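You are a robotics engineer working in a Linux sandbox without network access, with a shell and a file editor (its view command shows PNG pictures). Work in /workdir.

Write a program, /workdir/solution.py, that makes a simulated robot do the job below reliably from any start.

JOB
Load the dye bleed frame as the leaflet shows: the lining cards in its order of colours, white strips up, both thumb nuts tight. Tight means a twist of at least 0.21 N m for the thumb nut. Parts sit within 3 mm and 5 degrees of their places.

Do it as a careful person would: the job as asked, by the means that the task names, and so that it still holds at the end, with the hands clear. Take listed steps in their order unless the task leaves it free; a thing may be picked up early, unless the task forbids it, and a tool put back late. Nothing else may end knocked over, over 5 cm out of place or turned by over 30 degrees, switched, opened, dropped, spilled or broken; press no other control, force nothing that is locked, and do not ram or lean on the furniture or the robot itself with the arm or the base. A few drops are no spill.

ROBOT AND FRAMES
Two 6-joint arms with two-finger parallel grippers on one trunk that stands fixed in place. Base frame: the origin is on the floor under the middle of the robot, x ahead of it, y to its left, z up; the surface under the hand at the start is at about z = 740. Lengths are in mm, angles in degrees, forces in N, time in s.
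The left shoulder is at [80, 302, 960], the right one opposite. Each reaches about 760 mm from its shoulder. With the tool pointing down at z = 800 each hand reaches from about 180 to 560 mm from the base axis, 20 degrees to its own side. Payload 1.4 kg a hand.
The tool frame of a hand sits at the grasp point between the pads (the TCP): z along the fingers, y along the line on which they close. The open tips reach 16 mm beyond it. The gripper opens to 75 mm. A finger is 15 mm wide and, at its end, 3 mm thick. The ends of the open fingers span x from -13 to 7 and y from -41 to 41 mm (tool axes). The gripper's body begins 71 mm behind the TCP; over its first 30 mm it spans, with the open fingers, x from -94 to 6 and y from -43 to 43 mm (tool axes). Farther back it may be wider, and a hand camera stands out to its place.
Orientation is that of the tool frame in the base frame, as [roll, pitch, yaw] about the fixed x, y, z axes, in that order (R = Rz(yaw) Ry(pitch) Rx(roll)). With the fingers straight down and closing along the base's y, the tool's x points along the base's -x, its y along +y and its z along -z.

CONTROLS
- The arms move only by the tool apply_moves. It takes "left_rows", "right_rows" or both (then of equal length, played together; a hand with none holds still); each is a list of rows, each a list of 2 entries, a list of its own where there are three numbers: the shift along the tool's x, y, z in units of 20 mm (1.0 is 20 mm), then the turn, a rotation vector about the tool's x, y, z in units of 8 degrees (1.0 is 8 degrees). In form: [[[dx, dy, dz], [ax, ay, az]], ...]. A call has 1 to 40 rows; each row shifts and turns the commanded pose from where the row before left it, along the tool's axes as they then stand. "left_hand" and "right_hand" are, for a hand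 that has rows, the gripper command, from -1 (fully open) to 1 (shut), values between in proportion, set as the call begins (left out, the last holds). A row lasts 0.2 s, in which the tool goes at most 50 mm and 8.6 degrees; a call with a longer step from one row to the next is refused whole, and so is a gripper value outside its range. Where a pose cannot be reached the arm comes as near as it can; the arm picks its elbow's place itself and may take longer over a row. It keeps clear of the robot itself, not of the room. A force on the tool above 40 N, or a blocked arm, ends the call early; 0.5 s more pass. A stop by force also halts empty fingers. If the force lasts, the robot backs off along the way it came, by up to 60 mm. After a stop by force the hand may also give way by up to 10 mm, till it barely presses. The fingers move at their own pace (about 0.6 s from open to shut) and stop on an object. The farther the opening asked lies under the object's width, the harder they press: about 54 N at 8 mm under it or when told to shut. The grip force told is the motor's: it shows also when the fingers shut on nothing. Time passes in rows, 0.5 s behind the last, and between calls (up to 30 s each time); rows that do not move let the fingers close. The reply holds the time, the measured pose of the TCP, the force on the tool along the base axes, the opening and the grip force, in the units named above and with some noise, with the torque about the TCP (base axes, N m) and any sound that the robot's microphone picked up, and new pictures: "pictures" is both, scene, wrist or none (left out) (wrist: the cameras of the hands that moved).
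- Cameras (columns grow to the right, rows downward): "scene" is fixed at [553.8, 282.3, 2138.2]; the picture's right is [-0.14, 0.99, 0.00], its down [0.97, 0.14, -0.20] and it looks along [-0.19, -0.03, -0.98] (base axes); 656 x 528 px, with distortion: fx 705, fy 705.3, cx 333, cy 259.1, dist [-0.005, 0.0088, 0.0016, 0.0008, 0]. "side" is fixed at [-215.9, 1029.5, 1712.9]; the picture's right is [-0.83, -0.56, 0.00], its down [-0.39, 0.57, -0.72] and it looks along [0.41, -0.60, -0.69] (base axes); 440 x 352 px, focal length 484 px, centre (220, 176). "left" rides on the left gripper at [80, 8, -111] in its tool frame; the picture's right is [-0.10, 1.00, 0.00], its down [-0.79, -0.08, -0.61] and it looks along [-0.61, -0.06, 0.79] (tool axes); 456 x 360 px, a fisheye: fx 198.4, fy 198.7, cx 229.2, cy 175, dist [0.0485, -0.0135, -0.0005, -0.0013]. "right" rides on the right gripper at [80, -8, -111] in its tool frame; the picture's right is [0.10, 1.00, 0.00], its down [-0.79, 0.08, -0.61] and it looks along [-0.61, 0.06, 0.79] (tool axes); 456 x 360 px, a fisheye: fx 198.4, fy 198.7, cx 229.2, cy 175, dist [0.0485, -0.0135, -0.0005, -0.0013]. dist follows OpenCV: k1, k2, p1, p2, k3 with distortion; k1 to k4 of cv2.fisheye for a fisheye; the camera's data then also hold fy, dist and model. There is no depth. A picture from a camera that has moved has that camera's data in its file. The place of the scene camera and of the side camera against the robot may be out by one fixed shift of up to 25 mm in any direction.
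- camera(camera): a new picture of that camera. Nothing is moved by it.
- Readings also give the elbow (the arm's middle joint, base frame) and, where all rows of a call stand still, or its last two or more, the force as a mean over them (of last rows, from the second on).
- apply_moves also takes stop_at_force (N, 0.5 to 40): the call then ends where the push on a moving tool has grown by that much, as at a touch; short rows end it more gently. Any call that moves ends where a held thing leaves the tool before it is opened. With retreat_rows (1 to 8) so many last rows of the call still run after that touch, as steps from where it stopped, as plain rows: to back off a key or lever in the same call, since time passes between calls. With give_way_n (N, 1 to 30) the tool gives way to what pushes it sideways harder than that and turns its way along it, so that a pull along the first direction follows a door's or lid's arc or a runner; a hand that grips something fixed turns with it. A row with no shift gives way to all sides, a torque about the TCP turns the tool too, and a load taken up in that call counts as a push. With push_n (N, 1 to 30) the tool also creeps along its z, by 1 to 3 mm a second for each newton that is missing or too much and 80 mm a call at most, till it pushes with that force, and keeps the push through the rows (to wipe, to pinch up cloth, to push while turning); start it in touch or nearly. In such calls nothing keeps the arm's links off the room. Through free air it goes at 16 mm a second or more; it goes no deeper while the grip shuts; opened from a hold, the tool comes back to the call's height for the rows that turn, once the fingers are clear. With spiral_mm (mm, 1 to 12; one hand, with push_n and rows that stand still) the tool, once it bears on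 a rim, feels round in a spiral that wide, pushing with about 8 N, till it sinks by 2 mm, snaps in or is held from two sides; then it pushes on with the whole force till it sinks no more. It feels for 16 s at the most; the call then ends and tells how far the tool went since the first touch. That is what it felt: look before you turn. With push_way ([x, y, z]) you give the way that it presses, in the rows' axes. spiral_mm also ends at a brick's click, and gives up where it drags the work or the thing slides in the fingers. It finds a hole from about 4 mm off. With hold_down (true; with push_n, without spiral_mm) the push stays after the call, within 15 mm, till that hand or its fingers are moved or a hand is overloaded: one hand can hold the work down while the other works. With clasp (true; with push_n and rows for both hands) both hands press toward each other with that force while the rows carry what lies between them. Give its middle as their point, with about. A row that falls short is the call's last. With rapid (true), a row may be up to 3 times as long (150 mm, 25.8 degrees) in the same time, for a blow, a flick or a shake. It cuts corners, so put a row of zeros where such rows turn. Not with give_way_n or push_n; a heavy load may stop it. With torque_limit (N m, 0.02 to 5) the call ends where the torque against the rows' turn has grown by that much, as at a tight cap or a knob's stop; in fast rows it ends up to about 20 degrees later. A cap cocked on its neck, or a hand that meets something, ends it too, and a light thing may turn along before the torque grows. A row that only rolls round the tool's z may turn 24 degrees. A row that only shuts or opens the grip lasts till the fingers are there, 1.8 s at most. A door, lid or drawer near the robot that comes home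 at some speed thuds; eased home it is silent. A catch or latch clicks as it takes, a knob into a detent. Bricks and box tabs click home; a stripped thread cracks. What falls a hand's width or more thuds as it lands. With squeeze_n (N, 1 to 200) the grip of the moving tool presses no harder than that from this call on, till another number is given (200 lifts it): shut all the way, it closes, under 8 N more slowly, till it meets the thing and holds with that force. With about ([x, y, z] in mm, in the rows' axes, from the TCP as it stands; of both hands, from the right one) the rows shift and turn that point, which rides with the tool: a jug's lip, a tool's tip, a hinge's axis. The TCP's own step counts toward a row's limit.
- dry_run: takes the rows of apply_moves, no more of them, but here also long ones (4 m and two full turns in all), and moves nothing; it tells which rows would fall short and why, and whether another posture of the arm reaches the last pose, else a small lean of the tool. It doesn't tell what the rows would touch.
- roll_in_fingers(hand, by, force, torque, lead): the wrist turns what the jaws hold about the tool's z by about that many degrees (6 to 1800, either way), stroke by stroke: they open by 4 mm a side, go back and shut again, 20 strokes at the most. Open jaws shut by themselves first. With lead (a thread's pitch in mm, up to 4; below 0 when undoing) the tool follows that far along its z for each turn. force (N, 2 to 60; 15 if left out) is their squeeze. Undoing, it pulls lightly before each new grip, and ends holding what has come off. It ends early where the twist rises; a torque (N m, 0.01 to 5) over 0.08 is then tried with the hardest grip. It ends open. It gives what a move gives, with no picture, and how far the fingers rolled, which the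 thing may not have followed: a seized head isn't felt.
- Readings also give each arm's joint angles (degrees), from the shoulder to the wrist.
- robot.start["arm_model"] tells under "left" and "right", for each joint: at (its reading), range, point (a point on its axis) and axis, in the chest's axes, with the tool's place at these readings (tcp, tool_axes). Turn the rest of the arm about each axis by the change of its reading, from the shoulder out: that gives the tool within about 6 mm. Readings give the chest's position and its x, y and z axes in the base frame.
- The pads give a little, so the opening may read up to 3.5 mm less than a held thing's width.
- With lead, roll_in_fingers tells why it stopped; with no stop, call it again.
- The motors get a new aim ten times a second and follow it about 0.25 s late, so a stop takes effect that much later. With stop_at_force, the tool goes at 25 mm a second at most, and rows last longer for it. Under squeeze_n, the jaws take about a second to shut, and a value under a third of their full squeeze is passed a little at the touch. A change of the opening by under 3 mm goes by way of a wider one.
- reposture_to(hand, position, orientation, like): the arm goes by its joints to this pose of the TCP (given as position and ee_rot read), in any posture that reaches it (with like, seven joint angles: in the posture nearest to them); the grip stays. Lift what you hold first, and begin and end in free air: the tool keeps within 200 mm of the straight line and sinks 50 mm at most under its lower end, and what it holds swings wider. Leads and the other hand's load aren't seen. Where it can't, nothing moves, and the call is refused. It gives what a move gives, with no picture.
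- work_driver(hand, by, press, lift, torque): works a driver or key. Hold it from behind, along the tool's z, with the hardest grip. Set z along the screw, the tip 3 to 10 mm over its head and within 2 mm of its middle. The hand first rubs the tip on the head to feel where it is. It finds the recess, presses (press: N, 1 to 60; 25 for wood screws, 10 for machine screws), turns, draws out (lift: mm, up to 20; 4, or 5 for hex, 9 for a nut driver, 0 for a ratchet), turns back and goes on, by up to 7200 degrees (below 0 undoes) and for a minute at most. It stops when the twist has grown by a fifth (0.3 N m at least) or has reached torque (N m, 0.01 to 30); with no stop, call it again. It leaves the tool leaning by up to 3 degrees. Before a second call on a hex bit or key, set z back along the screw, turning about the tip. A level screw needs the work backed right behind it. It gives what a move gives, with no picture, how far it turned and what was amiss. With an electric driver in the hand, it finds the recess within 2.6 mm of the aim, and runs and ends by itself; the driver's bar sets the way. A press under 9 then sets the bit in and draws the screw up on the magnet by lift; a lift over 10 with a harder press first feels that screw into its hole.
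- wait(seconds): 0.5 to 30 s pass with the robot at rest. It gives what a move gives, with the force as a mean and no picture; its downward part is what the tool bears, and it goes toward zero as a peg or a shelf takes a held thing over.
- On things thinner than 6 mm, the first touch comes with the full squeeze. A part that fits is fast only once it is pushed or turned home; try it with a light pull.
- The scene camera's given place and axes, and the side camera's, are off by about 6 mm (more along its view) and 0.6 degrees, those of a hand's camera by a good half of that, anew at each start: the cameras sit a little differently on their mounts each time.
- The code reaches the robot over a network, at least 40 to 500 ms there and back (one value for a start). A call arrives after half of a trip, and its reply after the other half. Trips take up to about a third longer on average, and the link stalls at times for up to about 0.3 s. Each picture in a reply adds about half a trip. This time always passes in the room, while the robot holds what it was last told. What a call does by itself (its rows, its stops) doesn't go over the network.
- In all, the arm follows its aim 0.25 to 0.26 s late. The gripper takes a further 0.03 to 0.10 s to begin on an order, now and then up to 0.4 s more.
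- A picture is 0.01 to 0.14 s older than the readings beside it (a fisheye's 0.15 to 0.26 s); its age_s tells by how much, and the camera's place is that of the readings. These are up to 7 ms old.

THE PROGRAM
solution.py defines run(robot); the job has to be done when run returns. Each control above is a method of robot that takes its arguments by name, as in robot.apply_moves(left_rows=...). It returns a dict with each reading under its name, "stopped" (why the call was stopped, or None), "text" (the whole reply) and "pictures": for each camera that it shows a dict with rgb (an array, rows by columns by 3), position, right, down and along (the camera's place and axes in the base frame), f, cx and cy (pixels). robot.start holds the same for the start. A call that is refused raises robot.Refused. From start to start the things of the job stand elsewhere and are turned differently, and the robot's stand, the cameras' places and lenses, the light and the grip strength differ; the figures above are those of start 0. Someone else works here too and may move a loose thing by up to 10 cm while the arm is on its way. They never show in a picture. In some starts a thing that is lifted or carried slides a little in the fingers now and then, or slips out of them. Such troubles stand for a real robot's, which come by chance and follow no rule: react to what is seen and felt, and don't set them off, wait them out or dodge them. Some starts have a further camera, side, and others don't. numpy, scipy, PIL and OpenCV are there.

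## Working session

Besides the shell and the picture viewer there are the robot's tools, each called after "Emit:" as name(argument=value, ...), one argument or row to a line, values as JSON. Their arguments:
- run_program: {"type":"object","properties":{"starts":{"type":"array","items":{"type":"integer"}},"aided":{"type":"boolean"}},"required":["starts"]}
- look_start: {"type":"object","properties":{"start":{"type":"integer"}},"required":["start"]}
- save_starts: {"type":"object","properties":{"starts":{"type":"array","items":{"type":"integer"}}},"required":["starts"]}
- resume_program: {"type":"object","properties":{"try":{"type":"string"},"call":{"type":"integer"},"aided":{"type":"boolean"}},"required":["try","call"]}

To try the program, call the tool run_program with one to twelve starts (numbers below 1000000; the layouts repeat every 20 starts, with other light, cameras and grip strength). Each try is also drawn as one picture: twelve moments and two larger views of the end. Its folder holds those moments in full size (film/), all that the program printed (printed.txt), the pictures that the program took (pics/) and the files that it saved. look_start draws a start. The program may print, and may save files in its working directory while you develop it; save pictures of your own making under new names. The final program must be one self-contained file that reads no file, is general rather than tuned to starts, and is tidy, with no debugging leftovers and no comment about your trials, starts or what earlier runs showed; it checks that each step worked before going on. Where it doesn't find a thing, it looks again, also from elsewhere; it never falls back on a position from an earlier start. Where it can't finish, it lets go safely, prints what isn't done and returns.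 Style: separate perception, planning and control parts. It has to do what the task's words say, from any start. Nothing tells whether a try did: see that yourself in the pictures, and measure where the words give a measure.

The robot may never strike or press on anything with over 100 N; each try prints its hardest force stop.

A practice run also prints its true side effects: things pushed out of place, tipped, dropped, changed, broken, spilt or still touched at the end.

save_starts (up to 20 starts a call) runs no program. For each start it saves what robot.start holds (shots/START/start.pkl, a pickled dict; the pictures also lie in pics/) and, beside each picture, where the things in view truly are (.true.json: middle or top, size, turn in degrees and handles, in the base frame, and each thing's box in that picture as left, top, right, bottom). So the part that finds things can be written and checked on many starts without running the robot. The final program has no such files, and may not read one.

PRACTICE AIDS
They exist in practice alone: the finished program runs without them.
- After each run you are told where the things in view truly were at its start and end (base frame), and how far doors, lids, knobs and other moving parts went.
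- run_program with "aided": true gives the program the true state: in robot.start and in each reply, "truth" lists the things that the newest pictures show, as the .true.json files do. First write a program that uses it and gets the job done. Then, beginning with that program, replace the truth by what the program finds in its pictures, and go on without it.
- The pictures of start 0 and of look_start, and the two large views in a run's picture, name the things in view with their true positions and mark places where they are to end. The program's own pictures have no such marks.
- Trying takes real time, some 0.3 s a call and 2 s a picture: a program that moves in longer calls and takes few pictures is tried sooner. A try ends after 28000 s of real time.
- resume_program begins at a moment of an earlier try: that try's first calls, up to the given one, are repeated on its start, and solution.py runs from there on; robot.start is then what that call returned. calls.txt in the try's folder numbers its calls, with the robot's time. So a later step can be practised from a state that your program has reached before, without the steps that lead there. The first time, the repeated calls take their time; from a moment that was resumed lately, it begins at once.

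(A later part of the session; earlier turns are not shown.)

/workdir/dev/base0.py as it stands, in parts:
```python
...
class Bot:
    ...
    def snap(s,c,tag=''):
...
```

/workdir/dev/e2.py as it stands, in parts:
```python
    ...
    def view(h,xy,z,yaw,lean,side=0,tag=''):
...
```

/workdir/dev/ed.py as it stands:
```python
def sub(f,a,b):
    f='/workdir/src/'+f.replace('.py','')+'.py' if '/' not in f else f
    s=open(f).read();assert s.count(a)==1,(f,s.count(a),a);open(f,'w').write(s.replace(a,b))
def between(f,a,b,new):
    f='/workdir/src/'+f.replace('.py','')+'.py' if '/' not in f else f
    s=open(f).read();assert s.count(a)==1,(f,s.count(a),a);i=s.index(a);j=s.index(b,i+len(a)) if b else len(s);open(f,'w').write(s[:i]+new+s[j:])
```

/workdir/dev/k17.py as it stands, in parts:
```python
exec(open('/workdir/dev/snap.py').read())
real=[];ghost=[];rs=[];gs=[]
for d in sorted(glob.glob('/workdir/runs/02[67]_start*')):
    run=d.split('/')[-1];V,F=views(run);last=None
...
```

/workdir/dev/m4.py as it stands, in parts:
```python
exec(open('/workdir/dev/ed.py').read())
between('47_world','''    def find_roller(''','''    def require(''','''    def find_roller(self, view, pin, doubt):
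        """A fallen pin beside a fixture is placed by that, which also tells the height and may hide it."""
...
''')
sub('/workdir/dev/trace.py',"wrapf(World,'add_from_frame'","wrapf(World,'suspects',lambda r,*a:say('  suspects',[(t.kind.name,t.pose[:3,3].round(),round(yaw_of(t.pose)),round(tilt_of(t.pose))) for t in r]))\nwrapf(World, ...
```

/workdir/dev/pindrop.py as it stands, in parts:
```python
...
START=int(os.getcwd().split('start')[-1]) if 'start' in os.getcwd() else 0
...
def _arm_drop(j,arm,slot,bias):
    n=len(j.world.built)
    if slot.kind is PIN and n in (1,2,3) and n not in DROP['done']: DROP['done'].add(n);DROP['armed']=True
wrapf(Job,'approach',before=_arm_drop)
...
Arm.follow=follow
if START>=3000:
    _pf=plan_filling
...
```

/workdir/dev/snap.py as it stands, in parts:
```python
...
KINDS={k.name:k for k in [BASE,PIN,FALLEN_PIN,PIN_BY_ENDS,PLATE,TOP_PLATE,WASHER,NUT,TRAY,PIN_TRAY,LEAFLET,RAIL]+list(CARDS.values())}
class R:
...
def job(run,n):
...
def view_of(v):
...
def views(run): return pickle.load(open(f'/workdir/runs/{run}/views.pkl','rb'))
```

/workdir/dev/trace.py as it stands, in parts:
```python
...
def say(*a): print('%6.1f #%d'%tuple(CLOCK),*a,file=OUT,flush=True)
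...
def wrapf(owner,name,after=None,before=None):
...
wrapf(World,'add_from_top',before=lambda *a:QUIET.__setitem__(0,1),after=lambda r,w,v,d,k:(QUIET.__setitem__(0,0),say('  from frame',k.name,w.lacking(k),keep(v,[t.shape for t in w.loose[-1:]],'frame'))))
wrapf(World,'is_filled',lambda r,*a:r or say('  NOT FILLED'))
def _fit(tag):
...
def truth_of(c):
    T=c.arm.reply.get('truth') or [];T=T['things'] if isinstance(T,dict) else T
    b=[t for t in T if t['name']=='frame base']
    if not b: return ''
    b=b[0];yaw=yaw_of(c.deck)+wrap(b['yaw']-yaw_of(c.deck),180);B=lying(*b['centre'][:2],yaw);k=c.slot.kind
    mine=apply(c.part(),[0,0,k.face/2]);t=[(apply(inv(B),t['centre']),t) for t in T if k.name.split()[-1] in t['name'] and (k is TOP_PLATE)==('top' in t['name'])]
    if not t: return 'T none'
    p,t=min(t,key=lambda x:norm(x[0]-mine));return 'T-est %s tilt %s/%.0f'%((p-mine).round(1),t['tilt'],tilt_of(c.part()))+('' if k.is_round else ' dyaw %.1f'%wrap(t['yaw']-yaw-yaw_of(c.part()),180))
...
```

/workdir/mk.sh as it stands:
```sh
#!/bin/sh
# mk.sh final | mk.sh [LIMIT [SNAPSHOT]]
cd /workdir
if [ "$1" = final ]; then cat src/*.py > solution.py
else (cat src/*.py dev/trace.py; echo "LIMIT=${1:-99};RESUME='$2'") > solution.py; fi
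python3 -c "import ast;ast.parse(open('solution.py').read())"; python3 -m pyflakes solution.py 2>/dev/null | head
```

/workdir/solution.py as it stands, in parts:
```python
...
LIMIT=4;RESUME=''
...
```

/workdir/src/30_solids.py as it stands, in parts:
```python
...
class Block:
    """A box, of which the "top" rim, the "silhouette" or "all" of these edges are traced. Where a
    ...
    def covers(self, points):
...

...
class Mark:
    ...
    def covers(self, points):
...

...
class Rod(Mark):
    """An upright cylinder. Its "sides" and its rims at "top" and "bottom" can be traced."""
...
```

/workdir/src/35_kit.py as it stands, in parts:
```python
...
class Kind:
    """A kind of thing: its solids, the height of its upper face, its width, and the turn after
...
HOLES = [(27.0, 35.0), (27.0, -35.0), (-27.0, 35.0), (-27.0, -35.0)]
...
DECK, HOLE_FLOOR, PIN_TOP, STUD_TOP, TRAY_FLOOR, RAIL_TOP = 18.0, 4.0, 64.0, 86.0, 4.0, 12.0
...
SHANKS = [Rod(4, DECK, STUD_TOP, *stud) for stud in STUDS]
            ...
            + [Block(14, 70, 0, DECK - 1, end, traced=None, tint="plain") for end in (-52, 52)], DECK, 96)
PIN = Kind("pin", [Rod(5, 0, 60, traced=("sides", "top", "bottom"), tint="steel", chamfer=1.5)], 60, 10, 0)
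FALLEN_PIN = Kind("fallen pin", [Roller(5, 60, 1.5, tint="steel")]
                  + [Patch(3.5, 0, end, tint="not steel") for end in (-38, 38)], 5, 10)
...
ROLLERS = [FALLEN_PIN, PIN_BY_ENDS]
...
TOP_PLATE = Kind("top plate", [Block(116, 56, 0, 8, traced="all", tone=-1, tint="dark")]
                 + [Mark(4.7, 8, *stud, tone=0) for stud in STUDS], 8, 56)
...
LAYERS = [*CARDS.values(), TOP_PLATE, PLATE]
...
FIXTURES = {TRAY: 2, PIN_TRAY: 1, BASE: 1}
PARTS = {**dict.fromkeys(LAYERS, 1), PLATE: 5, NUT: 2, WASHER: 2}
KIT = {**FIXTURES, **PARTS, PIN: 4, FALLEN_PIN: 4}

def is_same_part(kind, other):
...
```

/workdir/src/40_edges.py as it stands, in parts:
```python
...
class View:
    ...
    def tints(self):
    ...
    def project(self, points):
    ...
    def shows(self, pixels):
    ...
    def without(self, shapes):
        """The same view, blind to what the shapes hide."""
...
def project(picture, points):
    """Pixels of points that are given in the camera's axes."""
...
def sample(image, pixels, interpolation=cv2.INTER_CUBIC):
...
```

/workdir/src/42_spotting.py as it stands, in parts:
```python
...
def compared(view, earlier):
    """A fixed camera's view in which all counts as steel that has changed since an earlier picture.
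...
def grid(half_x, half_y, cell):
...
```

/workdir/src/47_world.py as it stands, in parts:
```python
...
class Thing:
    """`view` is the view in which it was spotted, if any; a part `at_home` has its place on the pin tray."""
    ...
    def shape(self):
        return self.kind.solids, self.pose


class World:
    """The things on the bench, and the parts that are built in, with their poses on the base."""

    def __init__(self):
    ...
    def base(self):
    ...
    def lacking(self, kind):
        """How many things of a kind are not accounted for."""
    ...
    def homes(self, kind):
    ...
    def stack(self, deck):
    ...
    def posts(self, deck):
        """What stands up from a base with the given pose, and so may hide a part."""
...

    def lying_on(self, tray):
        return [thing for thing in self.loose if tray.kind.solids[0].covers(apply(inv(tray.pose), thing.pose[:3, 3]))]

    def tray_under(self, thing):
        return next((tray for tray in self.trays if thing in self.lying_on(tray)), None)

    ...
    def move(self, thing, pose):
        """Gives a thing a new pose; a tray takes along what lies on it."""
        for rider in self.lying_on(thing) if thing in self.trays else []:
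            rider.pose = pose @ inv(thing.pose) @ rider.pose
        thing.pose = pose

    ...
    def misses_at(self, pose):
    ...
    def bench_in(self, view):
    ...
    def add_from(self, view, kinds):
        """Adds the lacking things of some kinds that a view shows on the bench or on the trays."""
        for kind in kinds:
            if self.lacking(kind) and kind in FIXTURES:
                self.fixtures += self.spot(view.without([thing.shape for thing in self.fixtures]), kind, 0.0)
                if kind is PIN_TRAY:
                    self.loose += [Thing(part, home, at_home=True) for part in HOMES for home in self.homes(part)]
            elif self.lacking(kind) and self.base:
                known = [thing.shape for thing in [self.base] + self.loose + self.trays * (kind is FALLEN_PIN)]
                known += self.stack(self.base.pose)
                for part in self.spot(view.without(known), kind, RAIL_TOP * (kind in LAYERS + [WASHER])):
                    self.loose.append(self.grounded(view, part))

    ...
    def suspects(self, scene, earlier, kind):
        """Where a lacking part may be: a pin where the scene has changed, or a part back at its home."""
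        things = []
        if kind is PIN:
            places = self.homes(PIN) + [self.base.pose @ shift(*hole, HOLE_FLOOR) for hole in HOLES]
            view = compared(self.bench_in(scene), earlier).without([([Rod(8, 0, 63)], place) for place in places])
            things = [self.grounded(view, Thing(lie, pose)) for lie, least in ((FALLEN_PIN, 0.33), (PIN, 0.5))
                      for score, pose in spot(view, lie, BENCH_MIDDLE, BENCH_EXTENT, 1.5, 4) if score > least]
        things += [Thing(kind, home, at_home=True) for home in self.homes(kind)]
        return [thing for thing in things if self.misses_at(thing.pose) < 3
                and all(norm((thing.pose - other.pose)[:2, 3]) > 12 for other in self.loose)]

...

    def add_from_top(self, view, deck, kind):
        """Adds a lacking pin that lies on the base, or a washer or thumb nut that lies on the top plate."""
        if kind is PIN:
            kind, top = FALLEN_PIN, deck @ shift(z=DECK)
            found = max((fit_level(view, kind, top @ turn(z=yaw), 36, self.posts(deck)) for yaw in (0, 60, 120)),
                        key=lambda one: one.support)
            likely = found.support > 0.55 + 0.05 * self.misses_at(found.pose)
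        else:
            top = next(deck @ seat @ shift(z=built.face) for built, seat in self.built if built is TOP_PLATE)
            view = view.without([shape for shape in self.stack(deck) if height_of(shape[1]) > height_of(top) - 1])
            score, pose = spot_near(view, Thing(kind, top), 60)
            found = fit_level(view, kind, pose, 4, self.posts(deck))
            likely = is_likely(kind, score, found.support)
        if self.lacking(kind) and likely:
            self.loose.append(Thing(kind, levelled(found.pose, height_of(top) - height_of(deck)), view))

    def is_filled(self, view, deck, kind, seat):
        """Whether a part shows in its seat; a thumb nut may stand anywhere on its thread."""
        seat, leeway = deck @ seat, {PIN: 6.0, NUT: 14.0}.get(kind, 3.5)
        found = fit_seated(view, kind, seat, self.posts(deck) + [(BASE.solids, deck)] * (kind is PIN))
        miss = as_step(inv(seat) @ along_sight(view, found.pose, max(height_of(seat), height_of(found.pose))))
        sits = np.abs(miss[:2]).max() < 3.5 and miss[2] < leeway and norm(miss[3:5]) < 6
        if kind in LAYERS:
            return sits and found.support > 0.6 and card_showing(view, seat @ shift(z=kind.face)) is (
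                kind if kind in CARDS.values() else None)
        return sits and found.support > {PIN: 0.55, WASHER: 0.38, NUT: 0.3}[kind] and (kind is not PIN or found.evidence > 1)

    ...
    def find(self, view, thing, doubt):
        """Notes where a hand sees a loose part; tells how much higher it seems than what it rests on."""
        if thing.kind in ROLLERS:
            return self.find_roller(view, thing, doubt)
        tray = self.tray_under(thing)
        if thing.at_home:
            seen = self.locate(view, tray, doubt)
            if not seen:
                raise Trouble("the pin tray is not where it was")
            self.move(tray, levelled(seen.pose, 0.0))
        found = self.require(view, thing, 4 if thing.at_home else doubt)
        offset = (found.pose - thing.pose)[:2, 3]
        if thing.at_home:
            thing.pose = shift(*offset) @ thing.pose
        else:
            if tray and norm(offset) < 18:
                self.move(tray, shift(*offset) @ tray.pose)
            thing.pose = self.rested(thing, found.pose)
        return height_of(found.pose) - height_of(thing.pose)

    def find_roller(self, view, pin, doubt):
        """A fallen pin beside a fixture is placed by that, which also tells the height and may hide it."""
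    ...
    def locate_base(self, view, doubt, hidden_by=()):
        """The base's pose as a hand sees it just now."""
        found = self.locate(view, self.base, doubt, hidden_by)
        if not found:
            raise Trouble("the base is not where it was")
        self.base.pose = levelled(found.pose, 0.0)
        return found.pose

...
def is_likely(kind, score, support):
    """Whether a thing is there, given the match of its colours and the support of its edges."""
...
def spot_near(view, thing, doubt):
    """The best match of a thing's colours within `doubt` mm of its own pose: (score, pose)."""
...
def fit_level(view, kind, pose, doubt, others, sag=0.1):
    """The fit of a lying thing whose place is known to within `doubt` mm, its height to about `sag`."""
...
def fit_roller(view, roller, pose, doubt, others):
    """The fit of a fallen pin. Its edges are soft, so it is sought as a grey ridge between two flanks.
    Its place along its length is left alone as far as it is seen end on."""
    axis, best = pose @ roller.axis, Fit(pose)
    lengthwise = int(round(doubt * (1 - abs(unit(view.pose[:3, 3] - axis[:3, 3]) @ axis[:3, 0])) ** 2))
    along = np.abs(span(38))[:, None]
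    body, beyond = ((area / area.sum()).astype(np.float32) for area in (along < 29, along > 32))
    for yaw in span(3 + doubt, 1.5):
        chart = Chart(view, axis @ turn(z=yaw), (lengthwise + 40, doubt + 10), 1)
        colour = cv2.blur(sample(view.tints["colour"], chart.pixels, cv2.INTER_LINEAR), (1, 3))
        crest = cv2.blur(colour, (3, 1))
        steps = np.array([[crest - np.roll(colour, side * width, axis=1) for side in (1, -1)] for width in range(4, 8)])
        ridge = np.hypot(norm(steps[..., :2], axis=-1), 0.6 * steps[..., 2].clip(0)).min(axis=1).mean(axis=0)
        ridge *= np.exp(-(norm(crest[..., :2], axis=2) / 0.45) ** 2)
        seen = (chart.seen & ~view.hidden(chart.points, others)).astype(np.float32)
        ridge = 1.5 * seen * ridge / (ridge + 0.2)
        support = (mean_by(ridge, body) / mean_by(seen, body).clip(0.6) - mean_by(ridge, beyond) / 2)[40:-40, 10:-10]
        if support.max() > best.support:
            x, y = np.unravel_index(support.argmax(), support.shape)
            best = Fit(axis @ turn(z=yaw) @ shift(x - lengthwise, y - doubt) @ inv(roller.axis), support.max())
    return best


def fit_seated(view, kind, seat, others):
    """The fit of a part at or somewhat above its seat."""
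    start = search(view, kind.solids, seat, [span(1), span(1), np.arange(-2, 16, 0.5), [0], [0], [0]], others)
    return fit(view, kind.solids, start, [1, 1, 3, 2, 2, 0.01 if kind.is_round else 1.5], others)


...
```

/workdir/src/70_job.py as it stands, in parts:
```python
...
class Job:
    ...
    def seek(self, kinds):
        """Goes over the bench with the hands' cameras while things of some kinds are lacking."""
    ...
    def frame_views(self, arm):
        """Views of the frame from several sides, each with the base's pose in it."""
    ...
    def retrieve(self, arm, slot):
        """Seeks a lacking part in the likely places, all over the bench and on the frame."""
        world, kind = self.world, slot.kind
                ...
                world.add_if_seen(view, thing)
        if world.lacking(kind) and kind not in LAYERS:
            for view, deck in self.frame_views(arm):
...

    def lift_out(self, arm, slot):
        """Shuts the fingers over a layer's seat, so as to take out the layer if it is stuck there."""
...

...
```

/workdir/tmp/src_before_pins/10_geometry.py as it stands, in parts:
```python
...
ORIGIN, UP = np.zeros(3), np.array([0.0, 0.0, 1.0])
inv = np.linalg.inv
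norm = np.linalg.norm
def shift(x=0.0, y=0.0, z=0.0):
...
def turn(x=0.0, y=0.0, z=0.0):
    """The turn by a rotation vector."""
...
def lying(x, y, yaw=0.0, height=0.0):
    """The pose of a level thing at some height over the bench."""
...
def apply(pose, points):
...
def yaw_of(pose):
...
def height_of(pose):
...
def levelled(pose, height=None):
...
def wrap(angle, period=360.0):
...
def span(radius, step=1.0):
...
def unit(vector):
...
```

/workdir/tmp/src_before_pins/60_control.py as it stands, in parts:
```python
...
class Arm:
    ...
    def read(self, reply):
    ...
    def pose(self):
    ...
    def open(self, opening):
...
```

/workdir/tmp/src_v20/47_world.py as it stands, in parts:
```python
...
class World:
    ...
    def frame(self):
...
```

View /workdir/tmp/a.png

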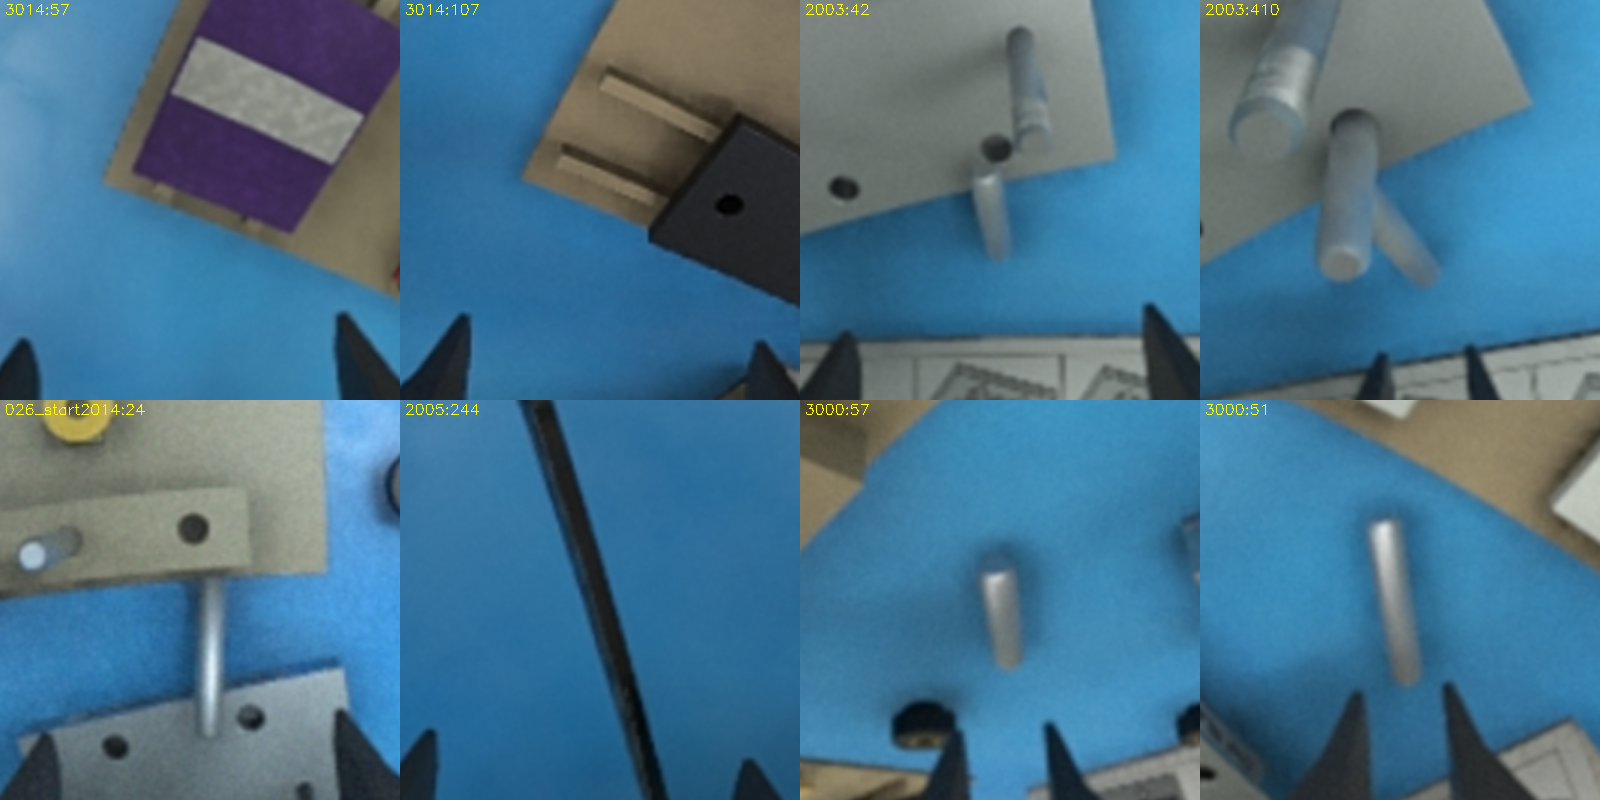

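```bash
cd /workdir; cat > dev/k18.py <<'E'
exec(open('/workdir/dev/snap.py').read())
def crest_of(view, points, way):
    """How much points look like the crest of a pin that runs along `way`, and which of them show."""
    across = 6.5 * unit(np.cross(points - view.pose[:3, 3], way))
    pixels = view.project(points)
    crest, *flanks = (sample(view.tints["colour"], at, cv2.INTER_LINEAR)
                      for at in (pixels, view.project(points + across), view.project(points - across)))
    step = np.min([norm((crest - flank) * [1, 1, W], axis=-1) for flank in flanks], axis=0)
    seen = view.shows(pixels)
    return seen * step / (step + S), seen

def pin_on_base(sightings):
    places, best = grid(62, 44, 2).reshape(-1, 1, 3) + DECK * UP, []
    for kind, yaw in [(PIN, 0)] + [(FALLEN_PIN, yaw) for yaw in range(0, 180, 6)]:
        way, middle = (UP, 30) if kind is PIN else (turn(z=yaw)[:3, 0], 5)
        axis = places + middle * UP + np.outer(span(27, 6), way)
        sc = np.array([c.sum(1)/s.sum(1).clip(5) for c,s in (crest_of(view, apply(deck, axis), deck[:3, :3] @ way) for view, deck in sightings)])
        score = np.sqrt(sc).mean(0)**2
        best.append((score.max(), kind, shift(*places[score.argmax(), 0]) @ turn(z=yaw)))
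    return best[0], max(best[1:], key=lambda b: b[0])
W,S=float(sys.argv[1]),float(sys.argv[2])
for d in sorted(glob.glob('/workdir/runs/02[67]_start*'))[int(sys.argv[3])::2]:
    run=d.split('/')[-1];V,F=views(run);tri=[];done={};res=[]
    for i,(n,tag,vi,kn,p0,p1,oth) in enumerate(F):
        if tag=='seated' and kn=='pin' and F[i-1][3]=='base' and V[vi][5]>70:
            deck=F[i-1][5];posts=[((SHANKS if a=='shanks' else KINDS[a].solids),p) for a,p in oth if a!='base']
            if tri and vi!=tri[-1][2]+1: tri=[]
            tri.append((view_of(V[vi]).without(posts),deck,vi))
            if len(tri)==3:
                T=[t for x in tri for t in (lambda T:T['things'] if isinstance(T,dict) else T)(V[x[2]][7] or [])]
                b=[t for t in T if t['name']=='frame base'][0];B=lying(*b['centre'][:2],yaw_of(deck)+wrap(b['yaw']-yaw_of(deck),180))
                on={tuple(apply(inv(B),t['centre']).round().astype(int).tolist()) for t in T if 'pin' in t['name'] and t['centre'][2]>760}
                on=[p for p in on if abs(p[0])<66 and abs(p[1])<50 and p[2]!=34]
                nin=len({tuple(t['centre']) for t in T if 'pin' in t['name'] and t['centre'][2]==774 and norm(np.array(t['centre'][:2])-B[:2,3])<55})
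                key=(tuple(on),len(posts),nin);done[key]=done.get(key,0)+1
                if done[key]<=1 and nin<len(posts):
                    t0=time.time();s,l=pin_on_base([x[:2] for x in tri])
                    res.append('%s S%.2f%s L%.2f%s'%(on or '',s[0],s[2][:2,3].astype(int) if on else '',l[0],l[2][:2,3].astype(int) if on else ''))
                tri=[]
    print(run[1:3],run[-4:],' | '.join(res),flush=True)
E
python3 dev/k18.py 0.6 0.1 0 > tmp/o1 & python3 dev/k18.py 0.6 0.1 1 > tmp/o2; wait; cat tmp/o1 tmp/o2
```

```text
26 2000  S0.48 L0.72 |  S0.56 L0.73 |  S0.55 L0.72
26 2005  S0.47 L0.63 |  S0.50 L0.67 |  S0.49 L0.68
26 2011  S0.52 L0.60 |  S0.51 L0.60 |  S0.54 L0.60
26 2016  S0.48 L0.68 |  S0.47 L0.70 |  S0.50 L0.70
27 2003  S0.50 L0.62 |  S0.53 L0.66 | [(-26, 25, 48)] S0.63[-26  26] L0.67[  8 -44] | [(-26, 25, 48)] S0.61[-26  26] L0.66[  8 -44]
27 2007 [(19, -17, 48)] S0.58[ 20 -26] L0.70[-38 -44] | [(9, 13, 23)] S0.47[30 44] L0.73[ 38 -44] | [(-20, 24, 48), (9, 13, 23)] S0.65[-20  24] L0.72[ 38 -44] | [(9, 13, 23)] S0.47[50  2] L0.73[ 38 -44]
27 3000  S0.52 L0.71 | [(-23, 25, 48)] S0.60[-24  26] L0.72[-62  -6] | [(-23, 25, 48)] S0.57[-26  24] L0.72[-62 -20] | [(-18, -16, 48)] S0.57[-18 -18] L0.72[-62 -18]
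27 3016 [(17, -18, 48)] S0.59[ 16 -18] L0.68[ -6 -44] | [(-19, 28, 48)] S0.63[-20  28] L0.70[  8 -44] | [(-19, 28, 48), (-18, -16, 48)] S0.58[-20 -18] L0.68[ 38 -44]
26 2002  S0.53 L0.62 |  S0.55 L0.64
26 2007  S0.48 L0.72 |  S0.50 L0.73 | [(-29, -12, 23)] S0.56[ 34 -34] L0.73[ 34 -44]
26 2014  S0.50 L0.66 |  S0.49 L0.69 |  S0.51 L0.68
26 2018 [(6, 46, 48)] S0.71[10 44] L0.62[ -8 -44] |  S0.49 L0.65 |  S0.52 L0.65
27 2005 [(19, -20, 48)] S0.55[ 20 -20] L0.60[-14 -44] | [(19, -20, 48)] S0.55[ 20 -14] L0.65[ 10 -44] | [(-16, -16, 48)] S0.53[-18 -18] L0.63[ 10 -44]
27 2012  S0.49 L0.62 | [(-17, 34, 48)] S0.71[-16  34] L0.63[ 56 -44] | [(10, -7, 23)] S0.48[58 -6] L0.62[ 56 -44]
27 3014 [(19, -34, 48)] S0.69[ 18 -40] L0.67[  8 -44] |  S0.54 L0.67 |  S0.55 L0.68
27 3018 [(7, 10, 23)] S0.50[56 -6] L0.63[ -8 -44] | [(7, 10, 23)] S0.49[56 -6] L0.67[ 12 -44] | [(7, 10, 23)] S0.49[26 44] L0.68[ 40 -44]
```

```bash
cd /workdir; python3 - <<'E'
s=open('dev/k18.py').read()
s=s.replace('''    step = np.min([norm((crest - flank) * [1, 1, W], axis=-1) for flank in flanks], axis=0)
''','''    step = ((crest - flanks[0]) * (crest - flanks[1]) @ np.float32([1, 1, W * W])).clip(0)
''').replace('(step + S)','(step + S * S)').replace("score = np.sqrt(sc).mean(0)**2","score = np.sqrt(sc+.01).mean(0)**2")
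open('dev/k18.py','w').write(s)
E
python3 dev/k18.py 0.6 0.1 0 > tmp/o1 & python3 dev/k18.py 0.6 0.1 1 > tmp/o2; wait; cat tmp/o1 tmp/o2
```

```text
26 2000  S0.28 L0.43 |  S0.36 L0.42 |  S0.34 L0.42
26 2005  S0.33 L0.45 |  S0.32 L0.66 |  S0.27 L0.67
26 2011  S0.27 L0.34 |  S0.34 L0.41 |  S0.29 L0.48
26 2016  S0.38 L0.52 |  S0.37 L0.66 |  S0.29 L0.69
27 2003  S0.51 L0.66 |  S0.35 L0.65 | [(-26, 25, 48)] S0.77[-28  24] L0.67[22 44] | [(-26, 25, 48)] S0.70[-28  24] L0.65[22 44]
27 2007 [(19, -17, 48)] S0.43[ 18 -14] L0.64[36 44] | [(9, 13, 23)] S0.41[ 0 38] L0.73[ 8 16] | [(-20, 24, 48), (9, 13, 23)] S0.72[-20  24] L0.69[ 8 16] | [(9, 13, 23)] S0.37[ 0 36] L0.72[ 8 16]
27 3000  S0.27 L0.39 | [(-23, 25, 48)] S0.55[-22  26] L0.38[ 60 -14] | [(-23, 25, 48)] S0.42[-26  26] L0.37[ 60 -10] | [(-18, -16, 48)] S0.65[-18 -18] L0.46[-26 -38]
27 3016 [(17, -18, 48)] S0.54[ 16 -18] L0.70[38 44] | [(-19, 28, 48)] S0.71[-18  28] L0.70[38 44] | [(-19, 28, 48), (-18, -16, 48)] S0.63[-18  28] L0.69[38 44]
26 2002  S0.32 L0.47 |  S0.30 L0.47
26 2007  S0.32 L0.51 |  S0.28 L0.64 | [(-29, -12, 23)] S0.40[-28  10] L0.79[-28 -10]
26 2014  S0.47 L0.58 |  S0.36 L0.70 |  S0.35 L0.73
26 2018 [(6, 46, 48)] S0.76[ 6 44] L0.56[-16  44] |  S0.37 L0.70 |  S0.27 L0.74
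27 2005 [(19, -20, 48)] S0.58[ 20 -20] L0.59[22 44] | [(19, -20, 48)] S0.43[ 20 -20] L0.62[22 44] | [(-16, -16, 48)] S0.54[-16 -18] L0.68[-36  44]
27 2012  S0.41 L0.58 | [(-17, 34, 48)] S0.79[-16  34] L0.71[-18  44] | [(10, -7, 23)] S0.27[-58  -2] L0.68[10 -4]
27 3014 [(19, -34, 48)] S0.51[ 18 -34] L0.71[22 44] |  S0.35 L0.71 |  S0.37 L0.75
27 3018 [(7, 10, 23)] S0.51[ 0 40] L0.76[24 44] | [(7, 10, 23)] S0.49[ 8 40] L0.76[24 44] | [(7, 10, 23)] S0.47[ 8 40] L0.80[ 6 44]
```

```bash
cd /workdir; python3 - <<'E'
s=open('dev/k18.py').read()
s=s.replace("grid(62, 44, 2)","grid(54, 38, 2)")
s=s.replace("view_of(V[vi]).without(posts)","view_of(V[vi]).without(posts+[(RIM,deck)])")
s=s.replace("W,S=","RIM=[Block(132,4,DECK-4,DECK,0,y) for y in (-48,48)]+[Block(4,98,DECK-4,DECK,x) for x in (-65,65)]\nW,S=")
s=s.replace("if on else '',l[0],l[2][:2,3].astype(int) if on else ''","if on or s[0]>.4 else '',l[0],l[2][:2,3].astype(int) if on or l[0]>.5 else ''")
open('dev/k18.py','w').write(s)
E
python3 dev/k18.py 0.6 0.1 0 > tmp/o1 & python3 dev/k18.py 0.6 0.1 1 > tmp/o2; wait; cat tmp/o1 tmp/o2
```

```text
26 2000  S0.32 L0.36 |  S0.35 L0.34 |  S0.34 L0.32
26 2005  S0.30 L0.41 |  S0.28 L0.57[-26  38] |  S0.23 L0.37
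26 2011  S0.32 L0.36 |  S0.29 L0.37 |  S0.24 L0.36
26 2016  S0.24 L0.36 |  S0.26 L0.52[-26  38] |  S0.27 L0.30
27 2003  S0.45[ 20 -36] L0.58[ 26 -38] |  S0.37 L0.42 | [(-26, 25, 48)] S0.77[-28  24] L0.51[-24  28] | [(-26, 25, 48)] S0.71[-26  26] L0.38[-40 -38]
27 2007 [(19, -17, 48)] S0.47[ 18 -14] L0.44[ 22 -36] | [(9, 13, 23)] S0.41[ 0 38] L0.76[ 6 22] | [(-20, 24, 48), (9, 13, 23)] S0.72[-20  24] L0.71[ 4 28] | [(9, 13, 23)] S0.37[ 0 36] L0.74[ 6 22]
27 3000  S0.32 L0.35 | [(-23, 25, 48)] S0.59[-24  28] L0.40[-26  38] | [(-23, 25, 48)] S0.40[-26  26] L0.30[-32 -38] | [(-18, -16, 48)] S0.67[-18 -18] L0.52[-26 -38]
27 3016 [(17, -18, 48)] S0.60[ 16 -18] L0.50[ 32 -34] | [(-19, 28, 48)] S0.71[-18  28] L0.53[-24  34] | [(-19, 28, 48), (-18, -16, 48)] S0.63[-18  28] L0.44[-26 -26]
26 2002  S0.35 L0.43 |  S0.35 L0.34
26 2007  S0.24 L0.45 |  S0.23 L0.32 | [(-29, -12, 23)] S0.40[-28  10] L0.79[-28 -10]
26 2014  S0.34 L0.47 |  S0.28 L0.42 |  S0.34 L0.37
26 2018 [(6, 46, 48)] S0.34[-28  38] L0.41[-32 -38] |  S0.30 L0.40 |  S0.28 L0.44
27 2005 [(19, -20, 48)] S0.63[ 20 -20] L0.56[ 32 -38] | [(19, -20, 48)] S0.45[ 20 -20] L0.40[-14 -38] | [(-16, -16, 48)] S0.58[-18 -18] L0.48[-26 -36]
27 2012  S0.37 L0.39 | [(-17, 34, 48)] S0.79[-16  34] L0.49[-30  38] | [(10, -7, 23)] S0.27[-28 -32] L0.68[10 -4]
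27 3014 [(19, -34, 48)] S0.59[ 18 -34] L0.42[ 40 -38] |  S0.34 L0.39 |  S0.32 L0.35
27 3018 [(7, 10, 23)] S0.44[ 8 38] L0.64[ 2 10] | [(7, 10, 23)] S0.44[ 0 38] L0.64[ 2 10] | [(7, 10, 23)] S0.43[ 6 38] L0.64[ 2 12]
```

```bash
cd /workdir; python3 - <<'E'
s=open('dev/k18.py').read()
s=s.replace("grid(54, 38, 2)","grid(58, 40, 2)")
s=s.replace("for x in (-65,65)]","for x in (-65,65)]+[Rod(6.5,DECK-1,DECK,*h) for h in HOLES]")
s=s.replace("c.sum(1)/s.sum(1).clip(5)","(c+.25*~s).mean(1)")
open('dev/k18.py','w').write(s)
E
python3 dev/k18.py 0.6 0.1 0 > tmp/o1 & python3 dev/k18.py 0.6 0.1 1 > tmp/o2; wait; cat tmp/o1 tmp/o2
```

```text
26 2000  S0.28 L0.30 |  S0.42[36 -4] L0.32 |  S0.44[36 -2] L0.33
26 2005  S0.26 L0.29 |  S0.31 L0.45 |  S0.33 L0.30
26 2011  S0.31 L0.28 |  S0.33 L0.35 |  S0.32 L0.32
26 2016  S0.27 L0.30 |  S0.30 L0.43 |  S0.28 L0.30
27 2003  S0.46[ 22 -40] L0.46 |  S0.36 L0.41 | [(-26, 25, 48)] S0.73[-28  26] L0.38[ 20 -40] | [(-26, 25, 48)] S0.66[-28  24] L0.38[ 20 -40]
27 2007 [(19, -17, 48)] S0.45[ 18 -18] L0.38[ 22 -38] | [(9, 13, 23)] S0.41[ 0 38] L0.71[ 8 16] | [(-20, 24, 48), (9, 13, 23)] S0.72[-20  24] L0.67[ 8 16] | [(9, 13, 23)] S0.37[ 0 36] L0.70[ 8 16]
27 3000  S0.37 L0.29 | [(-23, 25, 48)] S0.57[-24  26] L0.33[-36  40] | [(-23, 25, 48)] S0.46[-22  28] L0.29[24 32] | [(-18, -16, 48)] S0.57[-16 -18] L0.32[-22 -32]
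27 3016 [(17, -18, 48)] S0.56[ 16 -18] L0.36[  2 -34] | [(-19, 28, 48)] S0.71[-18  28] L0.34[-10  22] | [(-19, 28, 48), (-18, -16, 48)] S0.58[-18  28] L0.39[-34 -40]
26 2002  S0.26 L0.32 |  S0.30 L0.32
26 2007  S0.28 L0.37 |  S0.29 L0.28 | [(-29, -12, 23)] S0.39[-28  10] L0.64[-28 -10]
26 2014  S0.30 L0.50 |  S0.29 L0.34 |  S0.33 L0.36
26 2018 [(6, 46, 48)] S0.34[-42  -8] L0.37[ 8 40] |  S0.33 L0.32 |  S0.33 L0.40
27 2005 [(19, -20, 48)] S0.53[ 20 -20] L0.37[ 32 -38] | [(19, -20, 48)] S0.50[ 20 -20] L0.34[ 16 -40] | [(-16, -16, 48)] S0.56[-16 -18] L0.38[-30 -30]
27 2012  S0.28 L0.35 | [(-17, 34, 48)] S0.80[-16  34] L0.43[-8 34] | [(10, -7, 23)] S0.34[ 18 -28] L0.68[10 -6]
27 3014 [(19, -34, 48)] S0.53[ 18 -34] L0.32[ 32 -40] |  S0.30 L0.32 |  S0.30 L0.31
27 3018 [(7, 10, 23)] S0.42[-2 40] L0.64[ 2 10] | [(7, 10, 23)] S0.44[-2 40] L0.64[ 2 10] | [(7, 10, 23)] S0.41[ 6 38] L0.64[ 2 12]
```

```bash
cd /workdir; cat > /tmp/e2.py <<'E'
exec(open('/workdir/dev/ed.py').read())
between('47_world','    def add_from_top(','    def is_filled(','''    def add_from_base(self, sightings):
        """Adds a pin that stands or lies loose on the base, from several views with the base's pose in each."""
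        views = [(view.without(self.posts(deck) + [(DECK_LINES, deck)]), deck) for view, deck in sightings]
        places, found = grid(62, 46, 2).reshape(-1, 3) + DECK * UP, []
        trust = 0.8 ** np.array([self.misses_at(self.base.pose @ shift(*place)) for place in places])
        for kind, yaw in [(PIN, 0)] + [(FALLEN_PIN, yaw) for yaw in range(0, 180, 6)]:
            middle, way = (30 * UP, UP) if kind is PIN else (5 * UP, turn(z=yaw)[:3, 0])
            axes = places[:, None] + middle + np.outer(span(27, 6), way)
            scores = np.mean([np.sqrt(likeness_to_pin(view, apply(deck, axes))) for view, deck in views], axis=0) ** 2
            scores *= trust * (kind is PIN or (np.abs(places[:, :2]) < [59, 41]).all(axis=1))
            found.append((scores.max(), Thing(kind, self.base.pose @ shift(*places[scores.argmax()]) @ turn(z=yaw))))
        score, thing = max(found, key=lambda match: match[0])
        if score > 0.4:
            self.loose.append(thing)

    def add_from_top(self, view, deck, kind):
        """Adds a lacking washer or thumb nut that lies loose on the top plate."""
        top = next(deck @ seat @ shift(z=built.face) for built, seat in self.built if built is TOP_PLATE)
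        view = view.without([shape for shape in self.stack(deck) if height_of(shape[1]) > height_of(top) - 1])
        score, pose = spot_near(view, Thing(kind, top), 60)
        found = fit_level(view, kind, pose, 4, self.posts(deck))
        if self.lacking(kind) and is_likely(kind, score, found.support):
            self.loose.append(Thing(kind, levelled(found.pose), view))

''')
sub('47_world','def fit_seated(','''def likeness_to_pin(view, axes):
    """How much each row of points looks like the axis of a pin: of another colour than both its flanks."""
    across = 6.5 * unit(np.cross(axes - view.pose[:3, 3], axes[:, -1:] - axes[:, :1]))
    pixels = [view.project(axes + side * across) for side in (0, 1, -1)]
    crest, left, right = (sample(view.tints["colour"], at, cv2.INTER_LINEAR) for at in pixels)
    step = ((crest - left) * (crest - right) @ [1, 1, 0.36]).clip(0)
    return np.where(view.shows(pixels[0]), step / (step + 0.01), 0.25).mean(axis=1)


def fit_seated(''')
sub('47_world','''        """Gives a thing a new pose; a tray takes along what lies on it."""
        for rider in self.lying_on(thing) if thing in self.trays else []:''','''        """Gives a fixture a new pose; it takes along what lies on it."""
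        for rider in self.lying_on(thing):''')
sub('47_world','''    def lying_on(self, tray):
        return [thing for thing in self.loose if tray.kind.solids[0].covers(apply(inv(tray.pose), thing.pose[:3, 3]))]
''','''    def lying_on(self, fixture):
        return [thing for thing in self.loose if thing.is_over(fixture)]
''')
sub('47_world','''        return next((tray for tray in self.trays if thing in self.lying_on(tray)), None)''','''        return next((tray for tray in self.trays if thing.is_over(tray)), None)''')
sub('47_world','''        return self.kind.solids, self.pose

''','''        return self.kind.solids, self.pose

    def is_over(self, other):
        return other.kind.solids[0].covers(apply(inv(other.pose), self.pose[:3, 3]))

''')
sub('47_world','''        self.base.pose = levelled(found.pose, 0.0)
''','''        self.move(self.base, levelled(found.pose, 0.0))
''')
sub('47_world','''        if thing.kind in ROLLERS:
            return self.find_roller(view, thing, doubt)''','''        if is_same_part(thing.kind, PIN) and thing.is_over(self.base):
            return height_of(self.locate_base(view, doubt))
        if thing.kind in ROLLERS:
            return self.find_roller(view, thing, doubt)''')
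sub('47_world','''                known = [thing.shape for thing in [self.base] + self.loose + self.trays * (kind is FALLEN_PIN)]
                known += self.stack(self.base.pose)
''','''                known = [thing.shape for thing in [self.base] + self.loose] + self.stack(self.base.pose)
''')
sub('47_world','''            places = self.homes(PIN) + [self.base.pose @ shift(*hole, HOLE_FLOOR) for hole in HOLES]
            view = compared(self.bench_in(scene), earlier).without([([Rod(8, 0, 63)], place) for place in places])
''','''            places = self.homes(PIN) + [self.base.pose @ shift(*hole, HOLE_FLOOR) for hole in HOLES]
            view = compared(self.bench_in(scene), earlier).without([([Rod(8, 0, 63)], place) for place in places])
''')
sub('47_world','''        return [thing for thing in things if self.misses_at(thing.pose) < 3
''','''        return [thing for thing in things if self.misses_at(thing.pose) < 3 and not thing.is_over(self.base)
''')
sub('47_world','ridge = 1.5 * seen','ridge = 2 * seen')
sub('35_kit','''KIT = {**FIXTURES, **PARTS, PIN: 4, FALLEN_PIN: 4}''','''KIT = {**FIXTURES, **PARTS, PIN: 4}''')
sub('35_kit','''PIN = Kind("pin",''','''DECK_LINES = ([Rod(6.5, DECK - 1, DECK, *hole) for hole in HOLES] + [Block(4, 98, 14, DECK, x) for x in (-65, 65)]
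              + [Block(132, 4, 14, DECK, 0, y) for y in (-48, 48)])
PIN = Kind("pin",''')
between('70_job','        if world.lacking(kind) and kind not in LAYERS:','    def lift_out(','''        self.seek(PARTS.keys() & [kind])
        if world.lacking(kind) and kind in LAYERS:
            self.lift_out(arm, slot)
        elif world.lacking(kind) and kind is PIN:
            world.add_from_base(self.frame_views(arm))
        elif world.lacking(kind):
            for view, deck in self.frame_views(arm):
                world.add_from_top(view, deck, kind)

''')
sub('70_job','"""Seeks a lacking part in the likely places, all over the bench and on the frame."""','"""Seeks a lacking part in the likely places, on the bench and on the frame."""')
sub('/workdir/dev/trace.py',"wrapf(World,'is_filled'","wrapf(World,'add_from_base',lambda r,w,s:say('  from base',[(t.kind.name,apply(inv(w.base.pose),t.pose[:3,3]).round()) for t in w.lying_on(w.base)]))\nwrapf(World,'is_filled'")
E
python3 /tmp/e2.py; grep -n "\.move(\|lacking(" src/*.py | grep -v "def " | cut -c1-170; cat src/65_insertion.py
```

```text
src/47_world.py:163:            self.move(thing, levelled(fit_level(view, thing.kind, pose, 4, []).pose, 0.0))
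src/47_world.py:169:            if self.lacking(kind) and kind in FIXTURES:
src/47_world.py:173:            elif self.lacking(kind) and self.base:
src/47_world.py:189:        count, cell, matches = self.lacking(kind), 1.5 if kind.width < 30 else 4 if kind is TRAY else 3, []
src/47_world.py:235:        if self.lacking(kind) and is_likely(kind, score, found.support):
src/47_world.py:272:            self.move(tray, levelled(seen.pose, 0.0))
src/47_world.py:279:                self.move(tray, shift(*offset) @ tray.pose)
src/47_world.py:293:            self.move(fixture, levelled(seen.pose, 0.0))
src/47_world.py:313:        self.move(self.base, levelled(found.pose, 0.0))
src/70_job.py:72:            if any(self.world.lacking(kind) for kind in kinds):
src/70_job.py:106:                        world.move(one, pose)
src/70_job.py:213:        world.move(tray, levelled(found.pose, 0.0))
src/70_job.py:227:        world.move(tray, levelled(arm.pose @ inv(start) @ tray.pose, 0.0))
src/70_job.py:282:            view = world.lacking(kind) and self.look_over(self.ready(self.nearer_arm(thing)), thing)
src/70_job.py:286:        if world.lacking(kind) and kind in LAYERS:
src/70_job.py:288:        elif world.lacking(kind) and kind is PIN:
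src/70_job.py:290:        elif world.lacking(kind):
src/70_job.py:320:        astray = not arm.load and (slot is self.begun or world.lacking(slot.kind))
src/70_job.py:322:            if astray and world.lacking(slot.kind):

# ======================================================================================
# Control: leading a held part down to its seat, under the eye of the hand's camera.
# ======================================================================================

FINE, LOOSE = np.array([0.55, 0.55, 2.0, 1.5, 1.5, 1.0]), np.array([1.0, 1.0, 1.5, 1.5, 1.5, 1.5])
HOVER = 3.0


class Insertion:
    """`deck` is the base's pose as the hand last saw it; heights are those of the part's underside
    over the base's foot. `bias` shifts the aim along the direction that the camera judges worst."""

    def __init__(self, world, arm, slot, placement, bias):
        self.world, self.arm, self.slot, self.placement = world, arm, slot, placement
        self.deck, self.bias, self.planned_grip = world.base.pose, bias, arm.load.pose
        self.clear_height = slot.gates[0].height + 6

    def tool(self, height):
        part = self.deck @ shift(*self.slot.seat[:2, 3], height) @ self.placement.attitude @ shift(x=self.bias)
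        return part @ inv(self.arm.load.pose)

    def part(self):
        """The held part's pose on the base."""
        return inv(self.deck) @ self.arm.load_shape[1]

    def watch(self, doubt=5.0, clear=False):
        arm, view = self.arm, self.arm.look()
        if not arm.holds(self.slot.kind):
            raise Trouble(f"the {self.slot.kind.name} has left the fingers")
        self.deck = self.world.locate_base(view, doubt, [arm.load_shape])
        if self.slot.kind is not PIN:
            arm.watch_load(view, self.world.posts(self.deck), clear)
        elif clear:
            arm.watch_load(view.against([(MOUTHS, self.deck)]), self.world.posts(self.deck), clear)

    def has_swung(self):
        return norm(as_step(inv(self.planned_grip) @ self.arm.load.pose)[3:]) > 9

    def lead_down(self):
        """Takes the part as far down as the fingers go; tells whether it got there."""
        return all(self.enter(gate) for gate in self.slot.gates) and (self.slot.kind is NUT or self.lower())

    def align(self, height):
        """Holds the part just over a height, so that a dip of the shoulder brings it there."""
        arm, failures = self.arm, 0
        arm.glide(self.tool(height + HOVER + 0.5), 5)
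        for _ in range(5):
            self.watch()
            goal, point = self.tool(height), arm.load.pose[:3, 3]
            if failures > 1 or self.has_swung() or within(arm.aiming_miss(goal, point, HOVER)[0] / (1.4 * FINE)):
                break
            failures += not arm.settle(goal, point, FINE, HOVER)

    def enter(self, gate):
        arm = self.arm
        slack = gate.across * np.sin(np.radians(tilt_of(self.placement.attitude)))
        self.align(gate.height + slack)
        if self.has_swung():
            return False
        arm.dip(arm.load.pose[:3, 3], height_of(self.deck) + gate.height + slack - 3.5)
        arm.glide(self.tool(gate.height - slack - 7), 1.5, in_touch=True)
        self.watch()
        excess = self.excess(gate)
        if self.slot.kind is PIN and excess > -2:
            arm.load.pose = arm.load.pose @ shift(z=-excess)
        at_release = self.slot.seat[2, 3] + self.placement.drop + slack - gate.height
        return excess < max(-2.0, at_release + 1.5) and not self.has_swung()

    def excess(self, gate):
        """How far the highest of the corners that must pass is still above the gate."""
        return apply(self.part(), gate.corners)[:, 2].max() - gate.height

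    def lower(self):
        arm, slot = self.arm, self.slot
        height = slot.seat[2, 3] + (-1.0 if slot.kind is PIN else self.placement.drop)
        arm.glide(self.tool(height), 3, in_touch=True)
        for press in (0, 3):
            if self.part()[2, 3] > height + 3:
                arm.dip(arm.load.pose[:3, 3], height_of(self.deck) + height - press)
        self.watch()
        leeway = {PIN: 9, TOP_PLATE: 14, WASHER: 10}.get(slot.kind, 5)
        return self.part()[2, 3] < height + leeway and not self.has_swung()

    def withdraw(self):
        self.arm.rise(max(5.0, self.clear_height + 8 - self.part()[2, 3]), 4)

    def release(self):
        clear = self.tool(self.clear_height)
        self.arm.let_go()
        self.arm.glide(clear, 6, in_touch=True)


# ======================================================================================
# Control: screwing a thumb nut down, with a look and a new grip before each stroke.
# ======================================================================================

RISING_TWIST, FIRM_TWIST, TIGHT_TWIST = 0.17, 0.30, 0.46
MOST_STROKES = 70


class Screwing:
    """`nut` is the nut's pose as the hand last saw it; a stroke turns it from `first` to `last`."""

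    def __init__(self, world, arm, slot):
        self.world, self.arm, self.slot = world, arm, slot
        self.deck = world.base.pose
        self.nut = self.deck @ slot.seat @ shift(z=5)
        cost, (self.grip, self.first, self.last) = plan_stroke(arm, self.nut, world)
        if cost == np.inf:
            raise Trouble("the thumb nut cannot be turned where it is")

    def tool(self, yaw, press=0.0):
        return self.nut @ shift(z=-press) @ turn(z=yaw) @ self.grip

    def swing(self, first, last, press=0.0):
        yaws = np.linspace(first, last, int(abs(last - first) / 7.5) + 2)[1:]
        self.arm.follow([self.arm.calibration.joints(self.tool(yaw, press)) for yaw in yaws], in_touch=True)

    def left_to_go(self):
        return (inv(self.deck @ self.slot.seat) @ self.nut)[2, 3]

    def watch(self, view, expected):
        found = fit_seated(view, NUT, expected, [(SHANKS, self.deck)])
        if found.support > 0.3:
            self.nut = shift(*(found.pose - self.deck)[:3, 3]) @ self.deck

    def descend(self):
        """Brings the open fingers from above the nut to its sides."""
        view = self.arm.look()
        self.deck = self.world.locate_base(view, 120)
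        self.nut = self.deck @ self.slot.seat @ shift(z=5)
        self.watch(view, self.deck @ self.slot.seat)
        self.arm.glide(self.tool(self.first, -18), 6)
        self.arm.glide(self.tool(self.first), 5, in_touch=True)

    def take_hold(self):
        self.watch(self.arm.look(), self.nut @ shift(z=-2))
        self.arm.settle(self.tool(self.first), inv(self.grip)[:3, 3], LOOSE, tries=4)
        self.arm.shut(HANDLING[NUT].squeeze)
        if not self.arm.holds(NUT):
            raise Trouble("the fingers missed the thumb nut")

    def stroke(self, twist):
        """Turns the nut clockwise, the more slowly the more it resists, and lets go.
        Gives the turn at the end, and whether the nut was firm there."""
        yaw, firm_for = self.first, 0.0
        while yaw > self.last and twist < TIGHT_TWIST and firm_for < 40:
            step = min(yaw - self.last, 2.5 if twist >= RISING_TWIST else 20.0 if self.left_to_go() < 4 else 100.0)
            self.swing(yaw, yaw - step, 2.0)
            yaw, twist = yaw - step, self.arm.moment[2]
            firm_for = (firm_for + min(step, 2.5)) * (twist >= FIRM_TWIST)
        eased = yaw + 2 * (twist > RISING_TWIST)
        self.swing(eased, eased)
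        self.arm.open(opening_for(NUT))
        return yaw, twist >= TIGHT_TWIST or firm_for >= 40

    def tighten(self):
        """Goes on until the nut is firm in two strokes running."""
        was_firm = False
        for _ in range(MOST_STROKES):
            self.take_hold()
            yaw, is_firm = self.stroke(RISING_TWIST * was_firm)
            if was_firm and is_firm:
                self.arm.rise(25)
                if self.left_to_go() > 6:
                    raise Trouble("the thumb nut jams above its seat")
                return
            was_firm = is_firm
            self.swing(yaw, self.first)
        raise Trouble("the thumb nut does not get tight")
```

```bash
cd /workdir; cat > /tmp/e3.py <<'E'
exec(open('/workdir/dev/ed.py').read())
between('70_job','        self.seek(PARTS.keys() & [kind])','    def lift_out(','''        if world.lacking(kind) and kind is PIN:
            world.add_from_base(self.frame_views(arm))
            return
        self.seek([kind])
        if world.lacking(kind) and kind in LAYERS:
            self.lift_out(arm, slot)
        elif world.lacking(kind):
            for view, deck in self.frame_views(arm):
                world.add_from_top(view, deck, kind)

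''')
sub('/workdir/dev/pindrop.py',"if slot.kind is PIN and n in","if START<4000 and slot.kind is PIN and n in")
sub('/workdir/dev/pindrop.py',"if START>=3000:","if START>=4000: LIMIT=99\nif 4000>START>=3000:")
sub('/workdir/dev/pindrop.py',"MAXT=14","MAXT=10")
E
python3 /tmp/e3.py; ./mk.sh final; cat > dev/k19.py <<'E'
exec(open('/workdir/dev/snap.py').read())
for run,ns in (('027_start3000',(88,90,92)),('027_start3018',(40,42,44))):
    j=job(run,1);w=j.world;V,F=views(run);S=[(view_of(V[f[2]]),f[5]) for f in F if f[0] in ns];print([f[3] for f in F if f[0] in ns])
    w.base.pose=levelled(S[-1][1],0.0);t0=time.time();w.add_from_base(iter(S));t=w.loose[-1];print(t.kind.name,apply(inv(w.base.pose),t.pose[:3,3]),time.time()-t0,t.is_over(w.base))
E
python3 dev/k19.py; ./mk.sh 4; cat dev/pindrop.py >> solution.py; python3 -c "import ast;ast.parse(open('solution.py').read())"
```

```text
['base', 'base', 'base']
pin [-24.  26.  18.] 0.7916662693023682 True
['base', 'base', 'base']
fallen pin [ 4. 16. 18.] 0.8643298149108887 True
```

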